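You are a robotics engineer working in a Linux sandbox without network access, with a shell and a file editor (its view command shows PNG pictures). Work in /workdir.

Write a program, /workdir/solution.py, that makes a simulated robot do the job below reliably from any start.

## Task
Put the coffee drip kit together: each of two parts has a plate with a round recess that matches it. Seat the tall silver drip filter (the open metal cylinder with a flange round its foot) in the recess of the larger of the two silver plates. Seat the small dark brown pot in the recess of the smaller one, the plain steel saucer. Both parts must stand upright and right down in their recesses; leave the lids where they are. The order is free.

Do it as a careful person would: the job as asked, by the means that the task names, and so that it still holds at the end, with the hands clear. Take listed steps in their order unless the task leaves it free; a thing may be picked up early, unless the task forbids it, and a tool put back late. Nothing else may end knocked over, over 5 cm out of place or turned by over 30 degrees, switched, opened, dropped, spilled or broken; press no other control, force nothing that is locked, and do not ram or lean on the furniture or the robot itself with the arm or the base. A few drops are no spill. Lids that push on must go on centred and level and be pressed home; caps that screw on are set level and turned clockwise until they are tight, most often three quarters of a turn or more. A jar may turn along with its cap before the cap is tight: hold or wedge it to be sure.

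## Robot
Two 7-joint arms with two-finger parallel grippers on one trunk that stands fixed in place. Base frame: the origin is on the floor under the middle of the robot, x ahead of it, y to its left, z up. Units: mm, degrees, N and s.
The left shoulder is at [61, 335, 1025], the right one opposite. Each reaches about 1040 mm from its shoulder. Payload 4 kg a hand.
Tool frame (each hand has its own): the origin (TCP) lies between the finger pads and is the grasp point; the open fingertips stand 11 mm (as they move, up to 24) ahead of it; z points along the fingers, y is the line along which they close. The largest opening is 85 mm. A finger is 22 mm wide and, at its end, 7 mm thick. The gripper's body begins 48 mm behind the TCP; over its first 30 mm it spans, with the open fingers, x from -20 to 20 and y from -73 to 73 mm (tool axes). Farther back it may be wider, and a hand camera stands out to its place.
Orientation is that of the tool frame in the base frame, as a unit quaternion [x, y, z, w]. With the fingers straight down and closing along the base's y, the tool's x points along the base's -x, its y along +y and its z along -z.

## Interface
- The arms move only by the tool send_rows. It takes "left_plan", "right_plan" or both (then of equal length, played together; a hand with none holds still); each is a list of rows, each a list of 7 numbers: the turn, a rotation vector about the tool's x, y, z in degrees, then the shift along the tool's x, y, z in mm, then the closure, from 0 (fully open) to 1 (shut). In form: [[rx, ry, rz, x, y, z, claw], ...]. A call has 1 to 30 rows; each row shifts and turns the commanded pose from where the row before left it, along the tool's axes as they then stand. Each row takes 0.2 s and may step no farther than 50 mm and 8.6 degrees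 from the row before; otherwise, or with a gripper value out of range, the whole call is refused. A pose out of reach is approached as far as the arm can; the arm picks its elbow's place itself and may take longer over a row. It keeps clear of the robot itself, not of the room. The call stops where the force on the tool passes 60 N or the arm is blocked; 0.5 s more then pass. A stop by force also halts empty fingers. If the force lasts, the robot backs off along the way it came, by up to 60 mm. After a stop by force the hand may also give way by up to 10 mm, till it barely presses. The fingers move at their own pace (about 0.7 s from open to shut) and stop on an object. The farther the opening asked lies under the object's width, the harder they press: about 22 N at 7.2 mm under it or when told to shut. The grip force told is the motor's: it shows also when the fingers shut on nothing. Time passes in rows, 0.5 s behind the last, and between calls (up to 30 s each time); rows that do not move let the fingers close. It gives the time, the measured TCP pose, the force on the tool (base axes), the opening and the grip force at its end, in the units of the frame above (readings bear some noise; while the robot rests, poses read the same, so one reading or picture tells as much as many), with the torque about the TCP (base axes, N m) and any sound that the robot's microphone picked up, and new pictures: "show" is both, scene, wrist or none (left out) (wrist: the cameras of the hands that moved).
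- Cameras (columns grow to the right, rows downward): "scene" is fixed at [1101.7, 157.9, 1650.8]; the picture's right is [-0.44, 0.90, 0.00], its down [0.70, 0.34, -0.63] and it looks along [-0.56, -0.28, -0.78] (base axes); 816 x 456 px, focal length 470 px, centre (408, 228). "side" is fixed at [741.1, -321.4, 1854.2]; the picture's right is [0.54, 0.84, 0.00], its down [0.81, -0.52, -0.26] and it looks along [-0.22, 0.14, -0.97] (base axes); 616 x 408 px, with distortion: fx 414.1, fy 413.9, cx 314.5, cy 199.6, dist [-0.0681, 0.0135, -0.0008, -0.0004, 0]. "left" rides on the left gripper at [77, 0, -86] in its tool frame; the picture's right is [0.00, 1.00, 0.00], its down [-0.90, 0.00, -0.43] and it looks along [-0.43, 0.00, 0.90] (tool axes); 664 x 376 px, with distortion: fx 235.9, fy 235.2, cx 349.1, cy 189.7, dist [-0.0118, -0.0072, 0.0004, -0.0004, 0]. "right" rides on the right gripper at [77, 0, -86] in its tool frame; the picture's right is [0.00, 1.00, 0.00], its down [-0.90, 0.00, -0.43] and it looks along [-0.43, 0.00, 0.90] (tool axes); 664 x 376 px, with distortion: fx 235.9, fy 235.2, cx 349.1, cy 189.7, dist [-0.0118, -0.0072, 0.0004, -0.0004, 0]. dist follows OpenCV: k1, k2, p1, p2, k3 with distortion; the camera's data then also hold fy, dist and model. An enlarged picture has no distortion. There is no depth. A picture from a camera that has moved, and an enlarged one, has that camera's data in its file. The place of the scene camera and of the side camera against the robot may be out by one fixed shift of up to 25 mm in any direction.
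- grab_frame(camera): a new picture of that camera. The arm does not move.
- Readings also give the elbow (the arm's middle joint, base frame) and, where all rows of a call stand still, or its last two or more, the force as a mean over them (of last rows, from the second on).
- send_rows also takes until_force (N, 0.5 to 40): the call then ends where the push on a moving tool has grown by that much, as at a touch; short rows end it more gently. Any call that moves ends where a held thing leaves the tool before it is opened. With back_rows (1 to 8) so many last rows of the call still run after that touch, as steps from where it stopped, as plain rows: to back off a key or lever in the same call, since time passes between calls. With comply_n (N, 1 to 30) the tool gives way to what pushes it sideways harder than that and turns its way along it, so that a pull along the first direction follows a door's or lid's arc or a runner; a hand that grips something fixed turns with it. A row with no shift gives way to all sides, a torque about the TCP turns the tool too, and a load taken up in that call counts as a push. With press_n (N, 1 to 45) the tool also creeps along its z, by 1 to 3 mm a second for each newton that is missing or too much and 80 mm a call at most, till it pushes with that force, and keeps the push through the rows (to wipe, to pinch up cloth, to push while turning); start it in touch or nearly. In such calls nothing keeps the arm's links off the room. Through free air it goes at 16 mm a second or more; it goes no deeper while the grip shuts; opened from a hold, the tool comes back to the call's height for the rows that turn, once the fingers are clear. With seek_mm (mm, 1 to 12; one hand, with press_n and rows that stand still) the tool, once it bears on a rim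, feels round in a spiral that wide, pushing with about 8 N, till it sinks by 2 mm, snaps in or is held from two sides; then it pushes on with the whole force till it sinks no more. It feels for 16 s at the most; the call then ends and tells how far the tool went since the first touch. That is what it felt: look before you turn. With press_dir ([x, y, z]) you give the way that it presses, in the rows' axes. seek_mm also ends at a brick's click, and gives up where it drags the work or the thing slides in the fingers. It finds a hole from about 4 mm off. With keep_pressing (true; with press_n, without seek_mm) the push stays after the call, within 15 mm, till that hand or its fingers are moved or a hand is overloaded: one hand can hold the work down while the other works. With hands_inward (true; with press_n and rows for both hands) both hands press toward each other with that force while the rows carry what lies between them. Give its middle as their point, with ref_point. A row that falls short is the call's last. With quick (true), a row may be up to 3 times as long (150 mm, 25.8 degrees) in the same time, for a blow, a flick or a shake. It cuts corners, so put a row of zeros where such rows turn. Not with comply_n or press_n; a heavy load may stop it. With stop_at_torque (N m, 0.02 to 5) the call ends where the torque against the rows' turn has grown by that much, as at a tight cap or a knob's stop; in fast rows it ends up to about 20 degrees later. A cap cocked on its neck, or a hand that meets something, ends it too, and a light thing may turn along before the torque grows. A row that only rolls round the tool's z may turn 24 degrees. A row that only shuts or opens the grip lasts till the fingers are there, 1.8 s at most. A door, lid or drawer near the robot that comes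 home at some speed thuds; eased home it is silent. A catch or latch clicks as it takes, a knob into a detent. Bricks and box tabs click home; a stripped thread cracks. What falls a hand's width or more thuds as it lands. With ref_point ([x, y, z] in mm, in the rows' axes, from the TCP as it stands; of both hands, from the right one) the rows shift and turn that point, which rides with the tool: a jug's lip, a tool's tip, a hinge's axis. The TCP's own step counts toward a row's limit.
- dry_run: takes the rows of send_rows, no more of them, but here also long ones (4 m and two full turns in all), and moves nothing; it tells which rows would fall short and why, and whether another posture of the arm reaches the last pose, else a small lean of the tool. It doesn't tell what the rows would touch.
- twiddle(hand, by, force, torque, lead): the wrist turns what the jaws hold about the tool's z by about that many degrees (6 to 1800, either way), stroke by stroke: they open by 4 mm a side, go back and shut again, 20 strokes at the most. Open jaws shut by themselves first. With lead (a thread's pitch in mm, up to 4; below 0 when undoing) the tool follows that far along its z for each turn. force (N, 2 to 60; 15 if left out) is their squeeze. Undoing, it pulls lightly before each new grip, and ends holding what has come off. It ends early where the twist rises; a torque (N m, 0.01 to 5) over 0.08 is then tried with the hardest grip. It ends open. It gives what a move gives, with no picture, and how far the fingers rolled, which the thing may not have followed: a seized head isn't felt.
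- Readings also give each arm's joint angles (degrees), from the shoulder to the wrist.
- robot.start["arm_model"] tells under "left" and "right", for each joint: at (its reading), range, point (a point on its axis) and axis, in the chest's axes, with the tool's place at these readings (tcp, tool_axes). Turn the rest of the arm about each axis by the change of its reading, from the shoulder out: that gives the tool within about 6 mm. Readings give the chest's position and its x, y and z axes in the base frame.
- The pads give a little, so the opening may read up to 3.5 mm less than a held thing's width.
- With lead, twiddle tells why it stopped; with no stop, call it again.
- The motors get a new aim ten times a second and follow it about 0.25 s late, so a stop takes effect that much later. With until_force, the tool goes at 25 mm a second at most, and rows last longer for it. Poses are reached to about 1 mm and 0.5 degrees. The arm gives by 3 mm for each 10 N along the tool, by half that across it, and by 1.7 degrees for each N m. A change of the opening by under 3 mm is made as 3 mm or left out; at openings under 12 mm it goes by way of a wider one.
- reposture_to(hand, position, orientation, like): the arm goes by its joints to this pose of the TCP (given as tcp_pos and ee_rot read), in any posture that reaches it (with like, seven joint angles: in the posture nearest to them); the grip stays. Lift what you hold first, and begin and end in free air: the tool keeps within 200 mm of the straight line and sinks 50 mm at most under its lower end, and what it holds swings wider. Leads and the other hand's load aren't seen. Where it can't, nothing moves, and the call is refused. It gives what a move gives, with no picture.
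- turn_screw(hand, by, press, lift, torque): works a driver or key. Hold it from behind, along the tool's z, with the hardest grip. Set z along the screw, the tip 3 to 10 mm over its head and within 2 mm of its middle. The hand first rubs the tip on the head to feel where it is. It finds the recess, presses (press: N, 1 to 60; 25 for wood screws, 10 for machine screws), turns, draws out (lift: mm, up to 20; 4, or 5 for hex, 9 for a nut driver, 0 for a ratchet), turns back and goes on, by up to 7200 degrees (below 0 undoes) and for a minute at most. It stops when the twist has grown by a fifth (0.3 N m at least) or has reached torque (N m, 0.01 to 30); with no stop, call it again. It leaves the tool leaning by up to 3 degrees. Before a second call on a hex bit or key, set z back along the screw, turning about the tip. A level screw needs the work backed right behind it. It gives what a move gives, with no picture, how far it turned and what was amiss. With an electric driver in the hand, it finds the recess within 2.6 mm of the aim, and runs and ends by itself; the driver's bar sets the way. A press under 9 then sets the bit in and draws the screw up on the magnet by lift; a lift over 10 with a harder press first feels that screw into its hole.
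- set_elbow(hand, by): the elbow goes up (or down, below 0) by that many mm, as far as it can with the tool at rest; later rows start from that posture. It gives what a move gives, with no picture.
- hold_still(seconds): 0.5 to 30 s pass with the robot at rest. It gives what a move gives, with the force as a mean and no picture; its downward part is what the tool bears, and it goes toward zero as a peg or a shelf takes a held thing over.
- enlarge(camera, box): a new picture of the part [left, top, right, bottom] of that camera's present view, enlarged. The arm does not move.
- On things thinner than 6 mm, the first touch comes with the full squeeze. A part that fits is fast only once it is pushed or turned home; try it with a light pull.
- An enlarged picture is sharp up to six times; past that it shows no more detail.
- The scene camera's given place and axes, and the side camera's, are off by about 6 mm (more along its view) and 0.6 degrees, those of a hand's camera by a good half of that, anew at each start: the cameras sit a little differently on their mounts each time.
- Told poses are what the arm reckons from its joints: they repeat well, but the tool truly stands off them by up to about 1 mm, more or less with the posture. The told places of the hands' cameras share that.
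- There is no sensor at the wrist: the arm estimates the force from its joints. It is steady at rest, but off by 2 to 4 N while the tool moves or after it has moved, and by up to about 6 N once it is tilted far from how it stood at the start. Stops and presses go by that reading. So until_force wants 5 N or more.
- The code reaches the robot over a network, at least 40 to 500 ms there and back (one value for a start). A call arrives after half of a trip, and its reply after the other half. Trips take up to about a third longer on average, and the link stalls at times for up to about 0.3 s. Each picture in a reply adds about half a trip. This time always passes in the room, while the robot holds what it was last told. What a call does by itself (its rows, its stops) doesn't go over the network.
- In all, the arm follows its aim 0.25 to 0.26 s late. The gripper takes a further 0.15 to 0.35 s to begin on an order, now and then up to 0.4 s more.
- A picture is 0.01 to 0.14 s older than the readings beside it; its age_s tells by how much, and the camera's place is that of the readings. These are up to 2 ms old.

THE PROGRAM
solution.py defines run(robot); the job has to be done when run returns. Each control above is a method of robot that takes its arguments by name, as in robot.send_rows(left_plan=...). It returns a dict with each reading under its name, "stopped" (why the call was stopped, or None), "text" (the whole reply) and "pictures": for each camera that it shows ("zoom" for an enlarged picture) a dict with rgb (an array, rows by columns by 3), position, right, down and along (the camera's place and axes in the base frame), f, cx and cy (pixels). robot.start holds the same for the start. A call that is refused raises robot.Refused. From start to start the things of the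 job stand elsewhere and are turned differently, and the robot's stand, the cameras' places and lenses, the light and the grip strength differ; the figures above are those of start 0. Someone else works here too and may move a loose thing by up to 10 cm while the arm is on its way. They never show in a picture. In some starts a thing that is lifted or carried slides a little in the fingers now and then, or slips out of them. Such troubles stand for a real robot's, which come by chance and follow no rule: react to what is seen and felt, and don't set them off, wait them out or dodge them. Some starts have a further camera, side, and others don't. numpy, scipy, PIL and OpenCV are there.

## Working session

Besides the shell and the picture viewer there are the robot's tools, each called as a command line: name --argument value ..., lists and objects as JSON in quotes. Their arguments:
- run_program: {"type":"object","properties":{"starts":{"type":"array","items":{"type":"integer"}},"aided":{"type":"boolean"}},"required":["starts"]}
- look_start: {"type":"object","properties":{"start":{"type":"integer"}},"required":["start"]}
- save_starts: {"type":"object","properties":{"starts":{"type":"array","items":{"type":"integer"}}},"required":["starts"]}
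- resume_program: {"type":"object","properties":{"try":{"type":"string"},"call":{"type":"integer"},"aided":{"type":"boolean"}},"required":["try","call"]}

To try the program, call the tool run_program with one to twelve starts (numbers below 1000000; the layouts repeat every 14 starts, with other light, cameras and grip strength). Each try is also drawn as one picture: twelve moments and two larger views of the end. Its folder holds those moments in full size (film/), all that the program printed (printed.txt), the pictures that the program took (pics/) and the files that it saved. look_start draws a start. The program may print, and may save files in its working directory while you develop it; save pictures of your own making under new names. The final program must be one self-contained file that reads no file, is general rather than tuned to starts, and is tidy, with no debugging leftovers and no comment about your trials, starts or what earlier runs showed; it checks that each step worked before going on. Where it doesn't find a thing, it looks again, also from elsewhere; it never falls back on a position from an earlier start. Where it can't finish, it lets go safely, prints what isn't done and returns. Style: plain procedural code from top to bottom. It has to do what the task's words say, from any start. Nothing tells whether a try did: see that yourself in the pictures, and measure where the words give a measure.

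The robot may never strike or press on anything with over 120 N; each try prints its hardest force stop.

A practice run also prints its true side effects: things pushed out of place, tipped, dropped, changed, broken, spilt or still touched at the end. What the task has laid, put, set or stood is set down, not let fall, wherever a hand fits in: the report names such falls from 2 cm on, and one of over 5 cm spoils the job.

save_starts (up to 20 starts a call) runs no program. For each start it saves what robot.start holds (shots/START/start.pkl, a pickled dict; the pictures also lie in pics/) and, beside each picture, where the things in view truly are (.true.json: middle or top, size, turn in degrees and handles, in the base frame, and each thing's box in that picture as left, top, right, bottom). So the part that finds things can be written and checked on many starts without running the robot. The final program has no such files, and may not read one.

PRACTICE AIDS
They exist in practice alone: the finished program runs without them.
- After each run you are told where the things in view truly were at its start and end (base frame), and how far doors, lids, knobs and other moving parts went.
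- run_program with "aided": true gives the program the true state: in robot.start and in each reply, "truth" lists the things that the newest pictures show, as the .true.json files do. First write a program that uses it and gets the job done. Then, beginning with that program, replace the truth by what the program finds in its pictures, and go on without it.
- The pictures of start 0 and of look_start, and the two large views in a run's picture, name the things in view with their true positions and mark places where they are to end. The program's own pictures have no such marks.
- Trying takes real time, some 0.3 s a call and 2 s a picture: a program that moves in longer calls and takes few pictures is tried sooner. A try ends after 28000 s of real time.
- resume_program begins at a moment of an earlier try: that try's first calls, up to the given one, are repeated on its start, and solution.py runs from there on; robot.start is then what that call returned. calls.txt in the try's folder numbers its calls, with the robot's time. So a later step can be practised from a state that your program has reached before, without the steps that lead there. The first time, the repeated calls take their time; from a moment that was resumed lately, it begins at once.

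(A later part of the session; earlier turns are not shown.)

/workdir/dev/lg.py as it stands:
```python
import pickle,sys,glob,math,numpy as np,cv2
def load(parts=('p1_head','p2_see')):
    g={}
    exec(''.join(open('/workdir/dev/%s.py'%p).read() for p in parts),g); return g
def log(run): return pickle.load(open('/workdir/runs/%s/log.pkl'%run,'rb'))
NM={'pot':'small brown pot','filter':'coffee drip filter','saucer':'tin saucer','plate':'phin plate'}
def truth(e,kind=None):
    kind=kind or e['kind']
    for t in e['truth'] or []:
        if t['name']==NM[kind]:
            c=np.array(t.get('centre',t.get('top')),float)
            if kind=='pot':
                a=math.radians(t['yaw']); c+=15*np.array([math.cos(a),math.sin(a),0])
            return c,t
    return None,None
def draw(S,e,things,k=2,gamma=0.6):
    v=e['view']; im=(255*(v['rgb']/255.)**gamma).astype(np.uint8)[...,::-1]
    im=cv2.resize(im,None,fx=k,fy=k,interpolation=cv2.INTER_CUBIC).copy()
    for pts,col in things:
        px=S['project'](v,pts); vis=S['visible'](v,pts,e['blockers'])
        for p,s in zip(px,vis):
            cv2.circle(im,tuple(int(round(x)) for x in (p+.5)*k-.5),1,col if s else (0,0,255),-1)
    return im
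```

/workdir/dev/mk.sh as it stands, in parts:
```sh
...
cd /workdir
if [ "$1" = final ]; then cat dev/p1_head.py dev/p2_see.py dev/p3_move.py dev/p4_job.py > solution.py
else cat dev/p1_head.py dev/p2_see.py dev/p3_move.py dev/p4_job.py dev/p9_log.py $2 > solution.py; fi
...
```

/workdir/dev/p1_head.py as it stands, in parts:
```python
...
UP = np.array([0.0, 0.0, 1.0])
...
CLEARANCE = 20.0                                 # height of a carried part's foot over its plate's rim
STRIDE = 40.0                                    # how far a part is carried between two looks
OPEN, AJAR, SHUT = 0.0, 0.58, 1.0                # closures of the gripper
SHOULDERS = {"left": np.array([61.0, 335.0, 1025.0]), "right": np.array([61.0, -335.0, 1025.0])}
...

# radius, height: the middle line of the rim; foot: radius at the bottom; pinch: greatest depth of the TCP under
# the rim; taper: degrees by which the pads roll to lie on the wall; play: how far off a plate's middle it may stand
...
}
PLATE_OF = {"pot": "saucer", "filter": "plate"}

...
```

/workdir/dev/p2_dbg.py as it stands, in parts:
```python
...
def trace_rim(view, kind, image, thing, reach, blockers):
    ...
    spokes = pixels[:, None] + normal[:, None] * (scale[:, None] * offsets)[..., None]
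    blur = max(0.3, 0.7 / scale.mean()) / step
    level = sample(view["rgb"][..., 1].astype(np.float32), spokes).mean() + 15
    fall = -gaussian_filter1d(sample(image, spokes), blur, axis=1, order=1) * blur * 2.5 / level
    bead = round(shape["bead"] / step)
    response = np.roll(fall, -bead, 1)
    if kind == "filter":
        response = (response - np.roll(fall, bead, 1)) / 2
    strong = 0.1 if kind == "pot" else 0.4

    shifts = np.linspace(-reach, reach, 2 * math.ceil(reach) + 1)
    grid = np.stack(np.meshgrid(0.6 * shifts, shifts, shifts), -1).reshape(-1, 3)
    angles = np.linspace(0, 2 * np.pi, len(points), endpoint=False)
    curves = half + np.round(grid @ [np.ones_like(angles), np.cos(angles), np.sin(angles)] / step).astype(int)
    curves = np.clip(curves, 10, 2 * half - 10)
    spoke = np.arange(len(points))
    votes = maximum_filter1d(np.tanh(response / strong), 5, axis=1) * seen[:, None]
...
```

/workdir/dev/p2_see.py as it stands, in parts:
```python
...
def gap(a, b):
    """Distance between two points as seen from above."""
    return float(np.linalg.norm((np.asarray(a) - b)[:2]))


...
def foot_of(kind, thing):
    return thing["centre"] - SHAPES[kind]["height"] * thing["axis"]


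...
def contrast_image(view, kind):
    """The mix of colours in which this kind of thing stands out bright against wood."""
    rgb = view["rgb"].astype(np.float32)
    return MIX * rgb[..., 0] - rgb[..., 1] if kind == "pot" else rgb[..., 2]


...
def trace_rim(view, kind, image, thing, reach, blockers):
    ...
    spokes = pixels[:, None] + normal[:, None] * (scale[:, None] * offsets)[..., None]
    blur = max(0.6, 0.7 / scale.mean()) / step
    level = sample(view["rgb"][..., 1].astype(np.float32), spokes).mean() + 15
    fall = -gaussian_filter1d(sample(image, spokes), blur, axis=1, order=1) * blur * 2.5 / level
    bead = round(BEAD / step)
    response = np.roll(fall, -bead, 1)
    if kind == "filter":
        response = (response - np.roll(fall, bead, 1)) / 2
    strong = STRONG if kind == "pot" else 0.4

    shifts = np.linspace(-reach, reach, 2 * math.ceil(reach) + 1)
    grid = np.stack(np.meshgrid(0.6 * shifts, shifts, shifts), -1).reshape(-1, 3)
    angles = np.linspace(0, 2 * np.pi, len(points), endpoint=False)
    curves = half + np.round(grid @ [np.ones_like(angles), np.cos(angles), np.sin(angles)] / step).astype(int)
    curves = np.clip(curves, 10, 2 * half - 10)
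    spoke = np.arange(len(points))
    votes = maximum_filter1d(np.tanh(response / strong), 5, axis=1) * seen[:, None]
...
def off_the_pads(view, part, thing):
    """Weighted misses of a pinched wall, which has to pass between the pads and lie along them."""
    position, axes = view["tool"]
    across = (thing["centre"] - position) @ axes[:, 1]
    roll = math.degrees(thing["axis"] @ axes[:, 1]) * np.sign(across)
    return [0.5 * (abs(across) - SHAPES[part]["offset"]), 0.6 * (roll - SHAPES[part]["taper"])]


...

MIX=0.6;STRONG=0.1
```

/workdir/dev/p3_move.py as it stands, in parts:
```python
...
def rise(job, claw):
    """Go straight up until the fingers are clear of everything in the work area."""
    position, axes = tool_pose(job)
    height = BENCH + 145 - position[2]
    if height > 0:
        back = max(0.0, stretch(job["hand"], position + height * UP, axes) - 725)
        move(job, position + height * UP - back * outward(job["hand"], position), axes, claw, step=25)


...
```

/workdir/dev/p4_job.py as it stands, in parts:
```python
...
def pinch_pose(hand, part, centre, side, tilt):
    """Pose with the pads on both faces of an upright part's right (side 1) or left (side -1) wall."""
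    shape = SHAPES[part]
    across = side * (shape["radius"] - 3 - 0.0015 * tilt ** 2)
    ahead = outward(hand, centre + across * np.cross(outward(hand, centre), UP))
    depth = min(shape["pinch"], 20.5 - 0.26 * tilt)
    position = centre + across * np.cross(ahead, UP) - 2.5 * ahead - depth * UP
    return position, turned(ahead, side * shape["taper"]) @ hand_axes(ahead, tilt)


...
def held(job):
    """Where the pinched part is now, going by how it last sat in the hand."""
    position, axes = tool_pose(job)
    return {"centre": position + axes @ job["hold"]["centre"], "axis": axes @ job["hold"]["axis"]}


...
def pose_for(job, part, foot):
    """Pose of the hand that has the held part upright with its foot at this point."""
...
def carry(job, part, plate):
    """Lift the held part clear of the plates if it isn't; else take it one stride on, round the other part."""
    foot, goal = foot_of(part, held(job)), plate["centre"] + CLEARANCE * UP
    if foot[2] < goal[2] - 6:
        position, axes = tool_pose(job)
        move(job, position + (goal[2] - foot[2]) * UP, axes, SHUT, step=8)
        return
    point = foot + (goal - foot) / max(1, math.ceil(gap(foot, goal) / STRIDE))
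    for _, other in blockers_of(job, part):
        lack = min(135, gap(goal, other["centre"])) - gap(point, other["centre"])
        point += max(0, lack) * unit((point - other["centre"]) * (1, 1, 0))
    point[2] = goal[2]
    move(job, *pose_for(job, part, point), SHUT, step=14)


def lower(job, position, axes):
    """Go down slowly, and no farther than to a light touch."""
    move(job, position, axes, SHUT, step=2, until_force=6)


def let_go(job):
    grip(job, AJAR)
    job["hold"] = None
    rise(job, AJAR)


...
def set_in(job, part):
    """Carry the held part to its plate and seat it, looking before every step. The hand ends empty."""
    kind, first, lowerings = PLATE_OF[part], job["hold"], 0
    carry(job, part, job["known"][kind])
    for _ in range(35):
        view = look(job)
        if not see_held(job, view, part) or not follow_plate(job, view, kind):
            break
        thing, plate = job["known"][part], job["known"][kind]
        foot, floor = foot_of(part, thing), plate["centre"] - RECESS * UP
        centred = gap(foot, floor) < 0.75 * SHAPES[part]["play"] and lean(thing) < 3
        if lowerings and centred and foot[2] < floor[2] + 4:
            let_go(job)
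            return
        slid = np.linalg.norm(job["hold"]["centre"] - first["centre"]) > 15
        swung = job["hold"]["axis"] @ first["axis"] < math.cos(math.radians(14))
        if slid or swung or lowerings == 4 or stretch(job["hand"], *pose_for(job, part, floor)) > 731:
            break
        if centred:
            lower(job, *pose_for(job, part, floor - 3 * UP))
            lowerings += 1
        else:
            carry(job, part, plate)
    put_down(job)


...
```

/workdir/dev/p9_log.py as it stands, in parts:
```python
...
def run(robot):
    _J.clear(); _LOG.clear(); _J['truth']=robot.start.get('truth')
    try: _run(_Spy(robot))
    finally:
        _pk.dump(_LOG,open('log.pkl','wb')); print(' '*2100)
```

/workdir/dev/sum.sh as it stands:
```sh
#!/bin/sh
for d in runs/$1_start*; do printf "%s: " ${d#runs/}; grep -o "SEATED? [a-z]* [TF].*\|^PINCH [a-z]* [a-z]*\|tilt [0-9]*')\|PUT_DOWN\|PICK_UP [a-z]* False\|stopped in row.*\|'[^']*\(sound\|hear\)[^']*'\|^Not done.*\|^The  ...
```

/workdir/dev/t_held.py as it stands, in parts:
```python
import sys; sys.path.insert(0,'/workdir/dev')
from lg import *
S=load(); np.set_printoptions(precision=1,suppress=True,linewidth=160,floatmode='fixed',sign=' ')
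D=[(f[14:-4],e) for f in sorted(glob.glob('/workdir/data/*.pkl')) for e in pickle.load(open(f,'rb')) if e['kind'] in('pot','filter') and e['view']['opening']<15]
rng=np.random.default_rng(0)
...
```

```bash
cd /workdir; sed -i 's/MIX \* rgb\[..., 0\] - rgb\[..., 1\] if/rgb @ np.float32(MIX) if/; s/^MIX=0.6;/MIX=(0.6,-1,0);/' dev/p2_see.py; sed -i "s/if e\['kind'\] in('pot','filter') and/if e['kind'] in os.environ.get('K','pot filter') and/; s/^import sys;/import sys,os;/" dev/t_held.py
export OMP_NUM_THREADS=1 OPENBLAS_NUM_THREADS=1
K=pot python3 -W ignore dev/t_held.py "['MIX=(0.5,-1,0.3)','MIX=(0.4,-1,0.5)','MIX=(0.3,-1,0.6)','MIX=(0.35,-1,0.45)']" > /tmp/h.txt & for m in "MIX=(0.5,-1,0.3)" "MIX=(0.4,-1,0.5)" "MIX=(0.3,-1,0.6)" "MIX=(0.35,-1,0.45)"; do echo $m; python3 dev/t_free.py "$m" pot; done; wait; cat /tmp/h.txt
```

```text
MIX=(0.5,-1,0.3)
pot    wide ajar all    22 mean [-0.4 -0.4 -0.3  0.4 -0.2  9.7] sd [ 0.8  1.1  0.8  0.4  0.4  0.4] minsup 0.87
pot    wide open all    48 mean [ 0.1 -0.5 -1.6 -0.7  0.2  9.2] sd [ 1.0  1.0  1.4  1.2  1.0  0.7] minsup 0.70
pot    zoom open all    48 mean [-0.3 -0.3  0.1  0.3 -0.1  9.7] sd [ 1.0  1.0  1.0  0.6  0.3  0.3] minsup 0.90
MIX=(0.4,-1,0.5)
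low /workdir/data/008_start5.pkl 45 pot 1.0 0.5166666666666667
pot    wide ajar all    22 mean [-0.4 -0.4 -0.3  0.4 -0.0  9.9] sd [ 0.8  1.0  0.8  0.3  0.4  0.2] minsup 0.93
pot    wide open all    47 mean [-0.1 -0.5 -1.4 -0.9  0.1  9.5] sd [ 1.0  1.0  1.3  0.9  0.8  0.5] minsup 0.82
pot    zoom open all    48 mean [-0.4 -0.3 -0.1 -0.0 -0.2  9.8] sd [ 1.0  1.0  1.0  0.4  0.2  0.2] minsup 0.93
MIX=(0.3,-1,0.6)
low /workdir/data/008_start5.pkl 45 pot 1.0 0.5166666666666667
pot    wide ajar all    22 mean [-0.5 -0.4 -0.3  0.3  0.0  9.9] sd [ 0.8  1.0  0.8  0.3  0.4  0.2] minsup 0.91
pot    wide open all    47 mean [-0.0 -0.5 -1.4 -0.7  0.1  9.4] sd [ 1.0  0.9  1.3  0.9  0.7  0.6] minsup 0.80
pot    zoom open all    48 mean [-0.4 -0.3 -0.1  0.0 -0.1  9.8] sd [ 1.0  1.0  1.0  0.5  0.2  0.3] minsup 0.92
MIX=(0.35,-1,0.45)
pot    wide ajar all    22 mean [-0.4 -0.4 -0.3  0.3 -0.1  9.8] sd [ 0.8  1.1  0.8  0.3  0.4  0.3] minsup 0.87
pot    wide open all    48 mean [ 0.2 -0.4 -1.7 -0.4  0.4  9.1] sd [ 1.0  1.0  1.3  1.1  1.1  0.7] minsup 0.78
pot    zoom open all    48 mean [-0.3 -0.3  0.1  0.4 -0.0  9.7] sd [ 1.0  1.0  1.0  0.6  0.3  0.3] minsup 0.88
MIX=(0.5,-1,0.3) pot 96 mean [-0.4  0.5  0.3 -0.0  0.0  0.2  9.9] sd [ 1.0  1.1  1.8  0.6  0.4  0.2  0.2] max [ 2.5  2.8  9.2  1.3  1.0  0.7] minsup 8.8
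MIX=(0.4,-1,0.5) pot 96 mean [-0.4  0.4  0.4 -0.1 -0.1  0.2 10.0] sd [ 1.0  1.1  1.8  0.5  0.4  0.2  0.1] max [ 2.2  2.9  9.3  1.3  0.9  0.7] minsup 9.3
MIX=(0.3,-1,0.6) pot 96 mean [-0.4  0.4  0.4 -0.0 -0.1  0.2 10.0] sd [ 1.0  1.1  1.8  0.5  0.4  0.2  0.1] max [ 2.2  2.9  9.3  1.3  0.9  0.7] minsup 9.5
MIX=(0.35,-1,0.45) pot 96 mean [-0.4  0.5  0.3 -0.1 -0.0  0.2  9.9] sd [ 1.0  1.1  1.8  0.6  0.4  0.2  0.2] max [ 2.5  2.9  9.2  1.3  1.0  0.7] minsup 8.9
```

```bash
cd /workdir; python3 - <<'E'
s=open('dev/p2_see.py').read()
s=s.replace('np.float32(MIX)','np.float32([0.4, -1.0, 0.5])').replace('strong = STRONG if','strong = 0.1 if')
s=s[:s.index('\nMIX=')]
open('dev/p2_see.py','w').write(s)
s=open('dev/t_held.py').read()
s=s.replace("        p,A=e","        if abs(err[2])>3.5: print('   out',run,e['n'],err,r['support'],e['view']['opening'],t['tilt'],S['lean'](r))\n        p,A=e")
open('dev/t_held.py','w').write(s)
E
K=pot python3 -W ignore dev/t_held.py "['0']" v
```

```text
   out 009_hard 17 [-1.9  3.1 -9.3] 0.9298245614035088 8.5 3 3.78741942744894
   out 009_start11 23 [-0.7  2.7  3.8] 0.9833333333333333 6.5 5 5.237027965045921
   out 009_start7 17 [-1.9  3.1 -9.3] 0.9298245614035088 8.5 3 3.795794377182799
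0 pot 96 mean [-0.4  0.4  0.4 -0.1 -0.1  0.2 10.0] sd [ 1.0  1.1  1.8  0.5  0.4  0.2  0.1] max [ 2.2  2.9  9.3  1.3  0.9  0.7] minsup 9.3
     007_start0 [ 0.8  0.5  1.5  0.6 -0.3  0.4 10.0] [ 0.4  0.2  0.4  0.1  0.0  0.2  0.0]
     008_start1 [-0.4  2.3 -1.0  0.1  0.6  0.0 10.0] [ 0.3  0.3  0.3  0.5  0.1  0.1  0.1]
     008_start13 [ 0.2 -1.0  0.1 -0.1  0.6  0.1 10.0] [ 0.3  0.4  0.2  0.5  0.0  0.0  0.0]
     008_start2 [-1.2  0.3  0.3  0.1  0.5  0.3 10.0] [ 0.3  0.3  0.3  0.6  0.3  0.2  0.1]
     008_start3 [ 0.5 -0.7  1.7 -0.3  0.0  0.4  9.9] [ 0.3  0.2  0.6  0.5  0.0  0.0  0.1]
     008_start4 [ 1.4  0.1  2.7  0.3 -0.7  0.5 10.0] [ 0.2  0.3  0.5  0.6  0.0  0.2  0.0]
     008_start5 [-0.5  1.3 -0.3 -0.0 -0.3  0.1 10.0] [ 0.3  0.3  0.2  0.4  0.1  0.1  0.1]
     008_start8 [-1.7  0.4  0.8 -0.2  nan  nan 10.0] [ 0.3  0.6  0.2  0.4  nan  nan  0.0]
     009_hard [-0.5  0.3 -1.8  0.1 -0.7  0.2  9.8] [ 1.1  1.6  4.5  0.8  0.0  0.0  0.3]
     009_start10 [-0.1  0.7 -0.5 -0.2 -0.0  0.3 10.0] [ 0.3  0.2  0.2  0.4  0.0  0.1  0.0]
     009_start11 [-1.6  2.3  2.5 -0.4  nan  nan 10.0] [ 0.2  0.1  0.7  0.4  nan  nan  0.1]
     009_start12 [-0.9 -0.1  0.4 -0.1 -0.6  0.2 10.0] [ 0.4  0.4  0.4  0.5  0.1  0.0  0.0]
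     009_start3 [ 0.3 -0.0  0.4 -0.2  0.1  0.1 10.0] [ 0.3  0.4  0.5  0.4  0.0  0.0  0.0]
     009_start5 [-0.8  1.1 -0.6  0.2 -0.0  0.2 10.0] [ 0.2  0.3  0.5  0.3  0.2  0.3  0.1]
     009_start6 [-1.6 -0.5  1.3 -0.1  0.1  0.1  9.9] [ 0.3  0.3  0.3  0.2  0.1  0.0  0.1]
     009_start7 [-0.2  0.4 -1.4 -0.1 -0.2  0.0  9.9] [ 0.9  1.3  3.7  0.6  0.0  0.0  0.3]
     009_start9 [ 0.1 -0.9 -0.4 -0.4  0.3 -0.2 10.0] [ 0.1  0.3  0.2  0.4  0.0  0.0  0.1]
```

```bash
cd /workdir; python3 - <<'E'
s=open('dev/p1_head.py').read()
s=s.replace('''STRIDE = 40.0                                    # how far a part is carried between two looks
''','''STRIDE = (22.0, 60.0)                            # how far a part is carried between looks: over its plate, elsewhere
''')
a=s.index('# radius, height:'); b=s.index('PLATE_OF =')
s=s[:a]+'''# radius, height: the middle line of the rim; foot: radius at the bottom; play: how far off a plate's middle it may be
SHAPES = {
    "pot": {"radius": 40.0, "height": 51.0, "foot": 37.0, "play": 4.5},
    "filter": {"radius": 51.5, "height": 87.0, "foot": 57.0, "play": 3.8},
    "saucer": {"radius": 53.2, "height": 8.0},
    "plate": {"radius": 67.5, "height": 8.0},
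}
# depth: of the TCP under the rim, at most; offset: from the TCP to the axis; taper: degrees by which the wall slopes
PINCHES = {
    "pot": {"depth": 10.0, "offset": 37.0, "taper": 4.0},
    "filter": {"depth": 16.0, "offset": 47.5, "taper": 2.0},
}
'''+s[b:]
open('dev/p1_head.py','w').write(s)
s=open('dev/p2_see.py').read()
s=s.replace('SHAPES[part]["offset"]','PINCHES[part]["offset"]').replace('SHAPES[part]["taper"]','PINCHES[part]["taper"]')
open('dev/p2_see.py','w').write(s)
s=open('dev/p3_move.py').read()
s=s.replace("    if height > 0:\n","    if height > 5:\n")
open('dev/p3_move.py','w').write(s)
s=open('dev/p4_job.py').read()
s=s.replace('''    shape = SHAPES[part]
    across = side * (shape["radius"] - 3''','''    across = side * (SHAPES[part]["radius"] - 3''').replace('shape["pinch"]','PINCHES[part]["depth"]').replace('shape["taper"]','PINCHES[part]["taper"]')
s=s.replace('''    point = foot + (goal - foot) / max(1, math.ceil(gap(foot, goal) / STRIDE))
''','''    stride = np.clip(gap(foot, goal) - SHAPES[PLATE_OF[part]]["radius"] - SHAPES[part]["foot"] + 10, *STRIDE)
    point = foot + (goal - foot) / max(1, math.ceil(gap(foot, goal) / stride - 0.1))
''')
s=s.replace('''        if centred:
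            lower(job, *pose_for(job, part, floor - 3 * UP))
            lowerings += 1
        else:
            carry(job, part, plate)
''','''        if not centred:
            carry(job, part, plate)
        elif foot[2] > floor[2] + 14:
            lower(job, *pose_for(job, part, floor + 9 * UP))
        else:
            lower(job, *pose_for(job, part, floor - 3 * UP))
            lowerings += 1
''').replace("for _ in range(35):","for _ in range(40):")
open('dev/p4_job.py','w').write(s)
E
cat > dev/x_miss.py <<'E'

# ---- test: the first set-down of each part is aimed off the plate's middle
_set_in=set_in; _follow=follow_plate
def set_in(job,part):
    global follow_plate
    if part in job.setdefault('missed',[]): return _set_in(job,part)
    job['missed'].append(part); kind=PLATE_OF[part]; real=job['known'][kind]
    rng=np.random.default_rng(int(abs(real['centre'][0]*1000)))
    a=rng.uniform(0,6.28); r=rng.choice([6,8,12,20,35,55]) + (4 if part=='pot' else 0)
    print('MISS',part,r,round(math.degrees(a)))
    job['known'][kind]=dict(real,centre=real['centre']+r*np.array([math.cos(a),math.sin(a),0]))
    follow_plate=lambda *a:True
    _l=globals()['lower']
    def low(job,p,A):
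        _l(job,p,A)
        if job['now']['stopped'] or foot_of(part,held(job))[2]<768: raise KeyError
    globals()['lower']=low
    try: _set_in(job,part)
    except KeyError: let_go(job)
    globals()['lower']=_l; follow_plate=_follow; job['known'][kind]=real
E
sed -i "s/; print(' '\*2100)/; print('.'*520)/" dev/p9_log.py; sed -i 's/PUT_DOWN\\|/PUT_DOWN\\|^MISS.*\\|/' dev/sum.sh; dev/mk.sh dev dev/x_miss.py
```

```text
(no output)
```

run_program --starts '[14,15,16,18,20,22,23]' --aided true

```text
start 14: the program ran to its end; ended at 169 s after 146 calls; force stops 0; side effects: none; picture: runs/010_start14/film.png
truly, at the start (base frame, mm): coffee drip filter middle [777.0, -292.0, 804.0], turned 169.0 degrees; phin plate top [769.0, -84.0, 764.0], turned 2.0 degrees; small brown pot middle [765.0, 208.0, 786.0], turned -105.0 degrees; tin saucer top [796.0, 68.0, 764.0], turned -90.0 degrees; tall glass middle [747.0, -687.0, 835.0], turned -88.0 degrees
truly, at the end (base frame, mm): coffee drip filter middle [769.0, -85.0, 808.0], turned -175.0 degrees; phin plate top [769.0, -85.0, 764.0], turned 2.0 degrees; small brown pot middle [799.0, 78.0, 790.0], turned -114.0 degrees; tin saucer top [794.0, 66.0, 764.0], turned -89.0 degrees; filter lid middle [808.0, -435.0, 778.0], turned -88.0 degrees; filter plate middle [769.0, -85.0, 765.0], turned 2.0 degrees
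d left [696.8, 100.8, 923.4] w 84.8 F [1.0, -3.0, -0.1] q [18, 42, -4, 71, 4, 47, -2]  
      fit #132 pot [793.   63.1 815.5] lean 0.2 foot [793.   63.3 764.5] seen 1.00 sup 0.97 ERR [ 0.1 -1.1  0.5] true tilt 0
      fit #133 pot zoom [792.8  63.1 816.2] lean 0.7 foot [792.2  63.2 765.2] seen 1.00 sup 0.98 ERR [-0.4 -1.1  1.2] true tilt 0
      handle 66 true 66.0
   #134 t=155 send left [695.0, 98.6, 921.2] w 84.8 F [1.8, -2.4, 1.7] q [18, 42, -4, 71, 4, 47, -2]  
      fit #135 saucer [792.7  64.2 769. ] lean 0.0 foot  seen 0.54 sup 0.98 ERR [-1.3 -1.8  1. ] true tilt None
      fit #136 saucer zoom [792.5  64.1 767.9] lean 0.0 foot  seen 0.53 sup 0.98 ERR [-1.5 -1.9 -0.1] true tilt None
SEATED? pot True off 1.0 lean 0.7 dz 1.3
   #137 t=157 send left [582.7, 141.2, 1041.2] w 84.8 F [2.6, -2.5, 0.8] q [16, 21, -6, 85, 2, 54, -1]  
   #138 t=160 repo left [561.1, 334.1, 1060.0] w 84.8 F [1.8, -3.5, 0.4] q [-2, 13, -2, 93, 0, 54, 1]  
   #139 t=162 send right [673.0, -122.0, 924.3] w 84.8 F [0.4, -0.7, -0.6] q [16, 38, -4, 79, 3, 43, -2]  
      fit #140 filter [769.3 -85.9 852.4] lean 0.5 foot [769.6 -85.3 765.4] seen 1.00 sup 0.99 ERR [ 0.4 -0.6  1.4] true tilt 0
      fit #141 filter zoom [769.1 -86.1 852.4] lean 0.7 foot [769.9 -85.3 765.4] seen 1.00 sup 0.99 ERR [ 0.5 -0.7  1.4] true tilt 0
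   #142 t=165 send right [672.2, -118.7, 921.9] w 84.8 F [0.3, -1.3, -0.3] q [17, 39, -4, 78, 4, 44, -2]  
      fit #143 plate [769.8 -85.6 770.3] lean 0.0 foot  seen 0.37 sup 1.00 ERR [ 0.8 -0.6  2.3] true tilt None
      fit #144 plate zoom [769.5 -85.7 769.6] lean 0.0 foot  seen 0.37 sup 1.00 ERR [ 0.5 -0.7  1.6] true tilt None
SEATED? filter True off 0.6 lean 0.7 dz -0.2
   #145 t=167 send right [558.5, -159.2, 1039.4] w 84.8 F [0.7, -0.5, -0.6] q [15, 17, -5, 91, 2, 52, -2]  
   #146 t=169 repo right [561.2, -334.5, 1060.3] w 84.8 F [0.3, 0.3, -0.6] q [1, 13, 2, 93, -1, 55, 2]  
The pot is seated in the saucer.
The filter is seated in the plate.
........................................................................................................................................................................................................................................................................................................................................................................................................................................................................................................................................

start 15: the program ran to its end; ended at 179 s after 155 calls; force stops 0; side effects: none; picture: runs/010_start15/film.png
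truly, at the start (base frame, mm): coffee drip filter middle [837.0, -288.0, 804.0], turned 83.0 degrees; phin plate top [837.0, -109.0, 764.0], turned -93.0 degrees; small brown pot middle [926.0, 385.0, 786.0], turned -95.0 degrees; tin saucer top [859.0, 54.0, 764.0], turned 121.0 degrees
truly, at the end (base frame, mm): coffee drip filter middle [836.0, -109.0, 808.0], turned 97.0 degrees; phin plate top [837.0, -109.0, 764.0], turned -92.0 degrees; small brown pot middle [865.0, 66.0, 790.0], turned -120.0 degrees; tin saucer top [859.0, 55.0, 764.0], turned 121.0 degrees; filter lid middle [787.0, -456.0, 778.0], turned -93.0 degrees
truly, parts that move: tare button slides from 0 (shut) to 1 (open) mm: -0 at the start, -0 to -0 on the way, -0 at the end; power button slides from 0 (shut) to 1 (open) mm: -0 at the start, -0 to -0 on the way, -0 at the end
 [761.1, 86.6, 922.1] w 85.1 F [-0.6, -0.6, 1.8] q [17, 52, -4, 51, 4, 57, -1]  
      fit #141 pot [858.4  53.3 814.5] lean 0.3 foot [858.7  53.2 763.5] seen 1.00 sup 0.91 ERR [ 1.   0.3 -0.5] true tilt 0
      fit #142 pot zoom [858.   53.3 815.7] lean 0.2 foot [857.9  53.2 764.7] seen 1.00 sup 0.99 ERR [0.4 0.2 0.7] true tilt 0
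      handle 62 true 60.0
   #143 t=165 send left [760.6, 89.2, 923.5] w 85.1 F [-1.7, 0.0, 2.8] q [17, 52, -4, 52, 4, 57, -2]  
      fit #144 saucer [858.5  54.8 768.9] lean 0.0 foot  seen 0.55 sup 0.98 ERR [-0.5 -0.2  0.9] true tilt None
      fit #145 saucer zoom [858.3  54.4 768. ] lean 0.0 foot  seen 0.54 sup 0.98 ERR [-0.7 -0.6  0. ] true tilt None
SEATED? pot True off 1.3 lean 0.2 dz 0.6
   #146 t=167 send left [646.6, 129.6, 1040.0] w 85.1 F [-2.4, 0.3, 2.2] q [15, 29, -6, 72, 3, 59, -2]  
   #147 t=170 repo left [561.6, 334.8, 1060.2] w 85.1 F [-1.9, 1.4, 3.0] q [0, 13, 0, 93, 0, 54, 1]  
   #148 t=173 send right [734.6, -140.2, 922.8] w 85.1 F [-0.2, 0.9, 0.8] q [14, 46, -4, 64, 3, 50, -1]  
      fit #149 filter [ 834.4 -109.5  851. ] lean 0.1 foot [ 834.3 -109.3  764. ] seen 1.00 sup 0.99 ERR [-1.7 -0.4  0. ] true tilt 0
      fit #150 filter zoom [ 834.2 -109.7  850.9] lean 0.4 foot [ 834.6 -109.3  763.9] seen 1.00 sup 1.00 ERR [-1.6 -0.5 -0.1] true tilt 0
   #151 t=174 send right [736.1, -138.6, 922.9] w 85.1 F [1.6, 0.9, 1.6] q [14, 46, -3, 64, 3, 50, -2]  
      fit #152 plate [ 834.9 -108.9  769.5] lean 0.0 foot  seen 0.38 sup 1.00 ERR [-2.1  0.1  1.5] true tilt None
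      fit #153 plate zoom [ 834.5 -109.1  767.9] lean 0.0 foot  seen 0.38 sup 1.00 ERR [-2.5 -0.1 -0.1] true tilt None
SEATED? filter True off 0.2 lean 0.4 dz -0.0
   #154 t=176 send right [621.3, -171.4, 1039.1] w 85.1 F [0.9, 0.2, 2.1] q [13, 24, -4, 80, 3, 55, -2]  
   #155 t=179 repo right [562.1, -334.1, 1060.0] w 85.1 F [2.1, 0.4, 1.6] q [0, 13, 1, 93, -1, 54, 1]  
The pot is seated in the saucer.
The filter is seated in the plate.
........................................................................................................................................................................................................................................................................................................................................................................................................................................................................................................................................

start 16: the program ran to its end; ended at 154 s after 138 calls; force stops 0; side effects: none; picture: runs/010_start16/film.png
truly, at the start (base frame, mm): coffee drip filter middle [788.0, -311.0, 804.0], turned 2.0 degrees; phin plate top [831.0, -116.0, 764.0], turned 56.0 degrees; small brown pot middle [702.0, 99.0, 786.0], turned 1.0 degrees; tin saucer top [836.0, 71.0, 764.0], turned -99.0 degrees; filter lid middle [764.0, -460.0, 778.0], turned -90.0 degrees
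truly, at the end (base frame, mm): coffee drip filter middle [831.0, -116.0, 808.0], turned 11.0 degrees; phin plate top [831.0, -116.0, 764.0], turned 56.0 degrees; small brown pot middle [821.0, 71.0, 790.0], turned 3.0 degrees; tin saucer top [836.0, 71.0, 764.0], turned -99.0 degrees; filter lid middle [764.0, -460.0, 778.0], turned -90.0 degrees
4.0] w 85.1 F [0.1, -0.8, -0.5] q [16, 47, -5, 61, 5, 52, -2]  
      fit #124 pot [835.   72.8 813.2] lean 0.9 foot [835.4  72.1 762.2] seen 1.00 sup 0.95 ERR [-0.8  0.7 -1.8] true tilt 0
      fit #125 pot zoom [834.6  72.6 814.6] lean 0.5 foot [834.3  72.9 763.6] seen 1.00 sup 0.97 ERR [-1.5  1.  -0.4] true tilt 0
      handle -178 true -177.0
   #126 t=140 send left [737.0, 104.2, 922.0] w 85.1 F [0.6, -2.5, -0.6] q [16, 47, -5, 61, 5, 52, -2]  
      fit #127 saucer [834.6  72.4 768.4] lean 0.0 foot  seen 0.55 sup 0.97 ERR [-1.4  1.4  0.4] true tilt None
      fit #128 saucer zoom [834.6  72.3 767.4] lean 0.0 foot  seen 0.54 sup 0.97 ERR [-1.4  1.3 -0.6] true tilt None
SEATED? pot True off 0.7 lean 0.5 dz 0.2
   #129 t=143 send left [623.7, 142.5, 1039.6] w 85.1 F [0.1, 0.0, -1.6] q [14, 26, -6, 78, 4, 56, -2]  
   #130 t=145 repo left [561.4, 335.2, 1059.2] w 85.1 F [0.3, -0.1, -1.7] q [-1, 13, 0, 93, -1, 54, 2]  
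   #131 t=148 send right [729.9, -144.7, 924.9] w 85.1 F [-0.7, 1.0, 0.8] q [12, 45, -6, 66, 5, 50, -2]  
      fit #132 filter [ 830.5 -114.9  851.7] lean 0.4 foot [ 830.7 -114.4  764.7] seen 1.00 sup 1.00 ERR [-0.4  1.4  0.7] true tilt 0
      fit #133 filter zoom [ 830.3 -115.2  851.5] lean 0.9 foot [ 831.4 -114.2  764.5] seen 1.00 sup 0.97 ERR [-0.2  1.3  0.5] true tilt 0
   #134 t=150 send right [730.8, -142.3, 922.3] w 85.1 F [-0.6, -0.7, 0.8] q [13, 45, -6, 66, 5, 49, -3]  
      fit #135 plate [ 830.1 -115.   768.7] lean 0.0 foot  seen 0.41 sup 1.00 ERR [-0.9  1.   0.7] true tilt None
      fit #136 plate zoom [ 829.9 -115.3  768.5] lean 0.0 foot  seen 0.42 sup 1.00 ERR [-1.1  0.7  0.5] true tilt None
SEATED? filter True off 1.8 lean 0.9 dz 0.0
   #137 t=152 send right [615.5, -174.3, 1038.1] w 85.1 F [0.3, 0.6, 0.1] q [10, 24, -7, 82, 4, 55, -2]  
   #138 t=154 repo right [561.1, -335.0, 1060.2] w 85.1 F [-1.1, -0.1, -0.3] q [-2, 13, -2, 93, 0, 54, 0]  
The pot is seated in the saucer.
The filter is seated in the plate.
........................................................................................................................................................................................................................................................................................................................................................................................................................................................................................................................................

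start 18: the program ran to its end; ended at 213 s after 146 calls; force stops 0; side effects: none; picture: runs/010_start18/film.png
truly, at the start (base frame, mm): coffee drip filter middle [673.0, -310.0, 804.0], turned 121.0 degrees; phin plate top [867.0, -70.0, 764.0], turned -1.0 degrees; small brown pot middle [765.0, 382.0, 786.0], turned -62.0 degrees; tin saucer top [675.0, 23.0, 764.0], turned 55.0 degrees; steel saucer middle [675.0, 23.0, 765.0], turned 55.0 degrees
truly, at the end (base frame, mm): coffee drip filter middle [867.0, -70.0, 808.0], turned 137.0 degrees; phin plate top [867.0, -70.0, 764.0], turned -1.0 degrees; small brown pot middle [675.0, 37.0, 790.0], turned -91.0 degrees; tin saucer top [675.0, 23.0, 764.0], turned 55.0 degrees; filter lid middle [724.0, -486.0, 778.0], turned -92.0 degrees; steel saucer middle [675.0, 23.0, 765.0], turned 55.0 degrees
truly, parts that move: tare button slides from 0 (shut) to 1 (open) mm: -0 at the start, -0 to -0 on the way, -0 at the end; power button slides from 0 (shut) to 1 (open) mm: -0 at the start, -0 to -0 on the way, -0 at the end
00 ERR [-0.1  0.6  1.4] true tilt None
      fit #132 plate zoom [866.6 -69.7 769. ] lean 0.0 foot  seen 0.41 sup 1.00 ERR [-0.4  0.3  1. ] true tilt None
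SEATED? filter True off 1.6 lean 0.8 dz 0.0
   #133 t=198 send right [583.4, -29.6, 923.6] w 85.2 F [0.8, -0.2, -2.3] q [24, 33, -8, 88, 7, 39, -4]  
      fit #134 pot [675.2  23.5 815.2] lean 0.9 foot [676.   23.8 764.2] seen 1.00 sup 0.88 ERR [0.9 1.7 0.2] true tilt 0
      fit #135 pot zoom [675.3  23.2 815.8] lean 0.4 foot [675.2  23.5 764.8] seen 1.00 sup 0.95 ERR [0.5 1.3 0.8] true tilt 0
      handle 90 true 89.0
   #136 t=200 send right [585.7, -31.1, 923.1] w 85.2 F [-1.1, 0.3, -1.2] q [25, 34, -8, 88, 7, 39, -5]  
      fit #137 saucer [674.6  23.3 770.1] lean 0.0 foot  seen 0.55 sup 1.00 ERR [-0.4  0.3  2.1] true tilt None
      fit #138 saucer zoom [674.6  23.1 769.5] lean 0.0 foot  seen 0.54 sup 1.00 ERR [-0.4  0.1  1.5] true tilt None
SEATED? pot True off 0.6 lean 0.4 dz -0.7
   #139 t=204 send right [769.4, -102.6, 921.9] w 85.2 F [0.6, -0.2, -1.6] q [16, 53, -5, 50, 4, 58, -1]  
      fit #140 filter [867.  -69.3 852.3] lean 0.6 foot [867.3 -68.5 765.3] seen 1.00 sup 1.00 ERR [0.1 1.1 1.3] true tilt 0
      fit #141 filter zoom [866.8 -69.5 852.1] lean 0.8 foot [867.8 -68.6 765.1] seen 1.00 sup 0.98 ERR [0.3 0.9 1.1] true tilt 0
   #142 t=206 send right [768.2, -100.8, 924.0] w 85.2 F [-0.4, -0.8, -1.6] q [16, 52, -4, 51, 5, 57, -2]  
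      fit #143 plate [866.8 -69.6 769.4] lean 0.0 foot  seen 0.40 sup 1.00 ERR [-0.2  0.4  1.4] true tilt None
      fit #144 plate zoom [866.5 -69.9 768.9] lean 0.0 foot  seen 0.40 sup 1.00 ERR [-0.5  0.1  0.9] true tilt None
SEATED? filter True off 1.8 lean 0.8 dz 0.1
   #145 t=210 send right [654.9, -138.9, 1039.3] w 85.2 F [0.3, 0.3, -1.8] q [15, 30, -5, 71, 4, 59, -2]  
   #146 t=212 repo right [561.3, -334.5, 1059.5] w 85.2 F [1.8, -1.7, -1.0] q [-1, 13, 0, 93, 0, 54, 1]  
The pot is seated in the saucer.
The filter is seated in the plate.
........................................................................................................................................................................................................................................................................................................................................................................................................................................................................................................................................

start 20: the program ran to its end; ended at 192 s after 140 calls; force stops 0; side effects: none; picture: runs/010_start20/film.png
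truly, at the start (base frame, mm): coffee drip filter middle [705.0, -242.0, 804.0], turned -170.0 degrees; phin plate top [788.0, -68.0, 764.0], turned -85.0 degrees; small brown pot middle [756.0, 299.0, 786.0], turned 34.0 degrees; tin saucer top [694.0, 139.0, 764.0], turned 127.0 degrees; steel saucer middle [694.0, 139.0, 765.0], turned 127.0 degrees
truly, at the end (base frame, mm): coffee drip filter middle [789.0, -68.0, 808.0], turned -159.0 degrees; phin plate top [788.0, -68.0, 764.0], turned -85.0 degrees; small brown pot middle [681.0, 135.0, 790.0], turned 16.0 degrees; tin saucer top [694.0, 138.0, 764.0], turned 127.0 degrees; filter lid middle [789.0, -419.0, 778.0], turned -85.0 degrees; steel saucer middle [694.0, 138.0, 765.0], turned 127.0 degrees
n 1.00 sup 0.82 ERR [ 0.2 -1.1 -0.8] true tilt 0
      cand pot [([694.0, 138.0], 0.76)]
      fit #126 pot [694.9 138.6 814.2] lean 2.0 foot [696.2 137.4 763.2] seen 1.00 sup 0.81 ERR [ 0.1 -1.1 -0.8] true tilt 0
      fit #127 pot zoom [694.8 138.5 815.6] lean 0.7 foot [694.4 138.  764.6] seen 1.00 sup 0.97 ERR [-0.8 -0.9  0.6] true tilt 0
      handle -164 true -164.0
   #128 t=176 send left [594.6, 168.3, 921.1] w 85.2 F [0.9, 1.7, -0.4] q [14, 28, -3, 98, 2, 34, -1]  
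      fit #129 saucer [693.9 138.3 769.3] lean 0.0 foot  seen 0.55 sup 0.95 ERR [-0.1  0.3  1.3] true tilt None
      fit #130 saucer zoom [693.7 138.2 767.8] lean 0.0 foot  seen 0.54 sup 0.95 ERR [-0.3  0.2 -0.2] true tilt None
SEATED? pot True off 0.7 lean 0.7 dz 0.8
   #131 t=178 send left [478.9, 204.6, 1040.5] w 85.2 F [2.2, 0.8, -1.4] q [12, 5, -5, 106, 0, 49, 1]  
   #132 t=181 repo left [560.3, 334.0, 1059.7] w 85.2 F [1.5, 2.6, 0.4] q [-1, 13, 0, 93, 0, 54, 1]  
   #133 t=184 send right [693.2, -106.3, 923.9] w 85.2 F [0.6, 0.2, 0.8] q [16, 42, -7, 72, 7, 46, -4]  
      fit #134 filter [789.4 -68.2 851.6] lean 0.8 foot [790.6 -67.9 764.6] seen 1.00 sup 0.99 ERR [ 1.  -0.1  0.6] true tilt 0
      fit #135 filter zoom [789.2 -68.4 851.6] lean 1.0 foot [790.7 -68.1 764.6] seen 1.00 sup 0.97 ERR [ 1.  -0.3  0.6] true tilt 0
   #136 t=187 send right [691.6, -102.8, 922.8] w 85.2 F [0.7, -0.2, -0.5] q [16, 42, -8, 72, 7, 46, -4]  
      fit #137 plate [789.4 -67.9 768.9] lean 0.0 foot  seen 0.39 sup 1.00 ERR [1.4 0.1 0.9] true tilt None
      fit #138 plate zoom [789.1 -68.2 768.8] lean 0.0 foot  seen 0.41 sup 1.00 ERR [ 1.1 -0.2  0.8] true tilt None
SEATED? filter True off 1.6 lean 1.0 dz -0.2
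   #139 t=190 send right [580.4, -143.8, 1038.0] w 85.2 F [0.7, 0.1, 0.1] q [13, 21, -10, 86, 4, 53, -3]  
   #140 t=192 repo right [560.8, -335.4, 1059.3] w 85.2 F [-0.5, -0.3, -0.6] q [-3, 13, -2, 93, 0, 54, 1]  
The pot is seated in the saucer.
The filter is seated in the plate.
........................................................................................................................................................................................................................................................................................................................................................................................................................................................................................................................................

start 22: the program ran to its end; ended at 144 s after 138 calls; force stops 0; side effects: none; picture: runs/010_start22/film.png
truly, at the start (base frame, mm): coffee drip filter middle [756.0, -215.0, 804.0], turned 134.0 degrees; phin plate top [838.0, -45.0, 764.0], turned -88.0 degrees; small brown pot middle [718.0, 404.0, 786.0], turned -20.0 degrees; tin saucer top [783.0, 241.0, 764.0], turned 9.0 degrees
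truly, at the end (base frame, mm): coffee drip filter middle [838.0, -44.0, 808.0], turned 141.0 degrees; phin plate top [839.0, -45.0, 764.0], turned -89.0 degrees; small brown pot middle [773.0, 248.0, 790.0], turned -32.0 degrees; tin saucer top [786.0, 241.0, 764.0], turned 9.0 degrees; steel saucer middle [786.0, 241.0, 765.0], turned 9.0 degrees; filter lid middle [818.0, -395.0, 778.0], turned -88.0 degrees; tall glass middle [754.0, -647.0, 835.0], turned -88.0 degrees
 t=131 send right [629.4, -122.8, 1039.0] w 85.0 F [-1.6, -1.3, 0.1] q [16, 28, -5, 75, 3, 58, -2]  
   #124 t=132 repo right [561.4, -335.6, 1059.5] w 85.0 F [0.4, -0.7, -0.4] q [0, 13, 2, 93, -1, 54, 2]  
   #125 t=135 send left [679.8, 256.6, 923.7] w 85.0 F [1.9, -0.8, -0.9] q [6, 35, -1, 84, 0, 41, 1]  
      fit #126 pot [783.  242.5 814.4] lean 0.9 foot [782.4 242.1 763.4] seen 1.00 sup 0.87 ERR [-3.   2.3 -0.6] true tilt 0
      fit #127 pot zoom [782.8 242.1 814.8] lean 0.6 foot [782.3 242.  763.8] seen 1.00 sup 0.97 ERR [-3.2  2.  -0.2] true tilt 0
      handle 150 true 148.0
   #128 t=136 send left [681.2, 254.9, 922.0] w 85.0 F [2.1, 0.6, -1.0] q [6, 36, -1, 83, 0, 41, 1]  
      fit #129 saucer [783.4 241.8 768.2] lean 0.0 foot  seen 0.54 sup 0.97 ERR [-2.6  0.8  0.2] true tilt None
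      fit #130 saucer zoom [783.5 241.6 767.9] lean 0.0 foot  seen 0.54 sup 0.95 ERR [-2.5  0.6 -0.1] true tilt None
SEATED? pot True off 1.2 lean 0.6 dz -0.1
   #131 t=138 send left [745.5, 1.2, 924.1] w 85.0 F [0.9, 0.0, -0.9] q [24, 55, -4, 44, 3, 61, -1]  
      fit #132 filter [836.7 -43.6 850.8] lean 0.1 foot [836.6 -43.6 763.8] seen 1.00 sup 0.97 ERR [-1.4  0.4 -0.2] true tilt 0
      fit #133 filter zoom [837.1 -43.  851.1] lean 0.1 foot [837.3 -43.1 764.1] seen 1.00 sup 1.00 ERR [-0.8  1.   0.1] true tilt 0
   #134 t=140 send left [745.0, -0.8, 921.8] w 85.0 F [0.6, 0.4, -0.1] q [24, 55, -4, 45, 3, 60, -1]  
      fit #135 plate [837.3 -43.  767.3] lean 0.0 foot  seen 0.40 sup 1.00 ERR [-1.7  2.  -0.7] true tilt None
      fit #136 plate zoom [837.  -43.  766.5] lean 0.0 foot  seen 0.40 sup 1.00 ERR [-2.   2.  -1.5] true tilt None
SEATED? filter True off 0.3 lean 0.1 dz 1.6
   #137 t=142 send left [637.8, 50.4, 1038.3] w 85.0 F [-0.2, -0.6, 0.7] q [23, 32, -5, 67, 3, 60, -2]  
   #138 t=144 repo left [561.0, 334.9, 1059.3] w 85.0 F [2.1, -0.4, -0.2] q [0, 13, 0, 93, 0, 54, 1]  
The pot is seated in the saucer.
The filter is seated in the plate.
........................................................................................................................................................................................................................................................................................................................................................................................................................................................................................................................................

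start 23: the program ran to its end; ended at 198 s after 142 calls; force stops 0; side effects: none; picture: runs/010_start23/film.png
truly, at the start (base frame, mm): coffee drip filter middle [738.0, -365.0, 804.0], turned -162.0 degrees; phin plate top [690.0, -167.0, 764.0], turned 177.0 degrees; small brown pot middle [677.0, 98.0, 786.0], turned -170.0 degrees; tin saucer top [841.0, 156.0, 764.0], turned 155.0 degrees; steel saucer middle [841.0, 156.0, 765.0], turned 155.0 degrees; filter plate middle [690.0, -167.0, 765.0], turned 177.0 degrees
truly, at the end (base frame, mm): coffee drip filter middle [692.0, -166.0, 808.0], turned -144.0 degrees; phin plate top [691.0, -166.0, 764.0], turned 177.0 degrees; small brown pot middle [853.0, 160.0, 790.0], turned -161.0 degrees; tin saucer top [841.0, 155.0, 764.0], turned 155.0 degrees; filter plate middle [691.0, -166.0, 765.0], turned 177.0 degrees; filter lid middle [691.0, -529.0, 778.0], turned -93.0 degrees; steel saucer middle [841.0, 155.0, 765.0], turned 155.0 degrees
truly, parts that move: tare button slides from 0 (shut) to 1 (open) mm: -0 at the start, -0 to -0 on the way, -0 at the end
.9, 924.6] w 85.1 F [1.2, 2.6, -1.6] q [11, 44, -3, 66, 3, 49, -2]  
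      fit #128 pot [838.5 153.8 813.5] lean 0.3 foot [838.5 154.1 762.5] seen 1.00 sup 0.90 ERR [-0.3 -1.2 -1.5] true tilt 0
      fit #129 pot zoom [838.1 153.7 814.4] lean 0.5 foot [837.7 153.6 763.4] seen 1.00 sup 0.97 ERR [-0.9 -1.4 -0.6] true tilt 0
      handle 20 true 19.0
   #130 t=181 send left [738.7, 177.3, 923.5] w 85.1 F [0.9, 2.0, -1.1] q [11, 45, -3, 66, 3, 50, -1]  
      fit #131 saucer [838.9 154.5 768.4] lean 0.0 foot  seen 0.55 sup 1.00 ERR [-2.1 -0.5  0.4] true tilt None
      fit #132 saucer zoom [838.7 154.5 766.8] lean 0.0 foot  seen 0.54 sup 1.00 ERR [-2.3 -0.5 -1.2] true tilt None
SEATED? pot True off 1.3 lean 0.5 dz 0.6
   #133 t=185 send left [623.5, 203.8, 1037.3] w 85.1 F [1.5, 2.5, -1.4] q [10, 24, -4, 82, 2, 55, -1]  
   #134 t=187 repo left [561.8, 334.7, 1059.7] w 85.1 F [1.3, 1.5, -0.9] q [-1, 13, 0, 93, 0, 54, 1]  
   #135 t=190 send right [592.2, -193.3, 922.8] w 85.1 F [-1.4, -0.2, 1.5] q [11, 27, -4, 100, 4, 33, -2]  
      fit #136 filter [ 691.3 -165.4  850.9] lean 0.6 foot [ 692.  -164.9  763.9] seen 1.00 sup 0.98 ERR [-0.4  0.8 -0.1] true tilt 0
      fit #137 filter zoom [ 691.2 -165.5  850.7] lean 0.7 foot [ 692.1 -164.9  763.7] seen 1.00 sup 0.98 ERR [-0.3  0.8 -0.3] true tilt 0
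   #138 t=193 send right [590.9, -191.8, 922.7] w 85.1 F [-0.6, -2.4, 2.4] q [12, 27, -4, 100, 4, 33, -3]  
      fit #139 plate [ 689.7 -165.8  767.7] lean 0.0 foot  seen 0.42 sup 1.00 ERR [-1.3  0.2 -0.3] true tilt None
      fit #140 plate zoom [ 689.4 -166.   767.7] lean 0.0 foot  seen 0.43 sup 1.00 ERR [-1.6 -0.  -0.3] true tilt None
SEATED? filter True off 3.0 lean 0.7 dz 0.1
   #141 t=196 send right [474.7, -224.1, 1041.2] w 85.1 F [-1.8, -0.8, 0.5] q [9, 4, -6, 107, 1, 48, 0]  
   #142 t=198 repo right [561.5, -335.3, 1060.2] w 85.1 F [-0.2, -0.9, -0.1] q [0, 13, 2, 93, -1, 54, 2]  
The pot is seated in the saucer.
The filter is seated in the plate.
........................................................................................................................................................................................................................................................................................................................................................................................................................................................................................................................................
```

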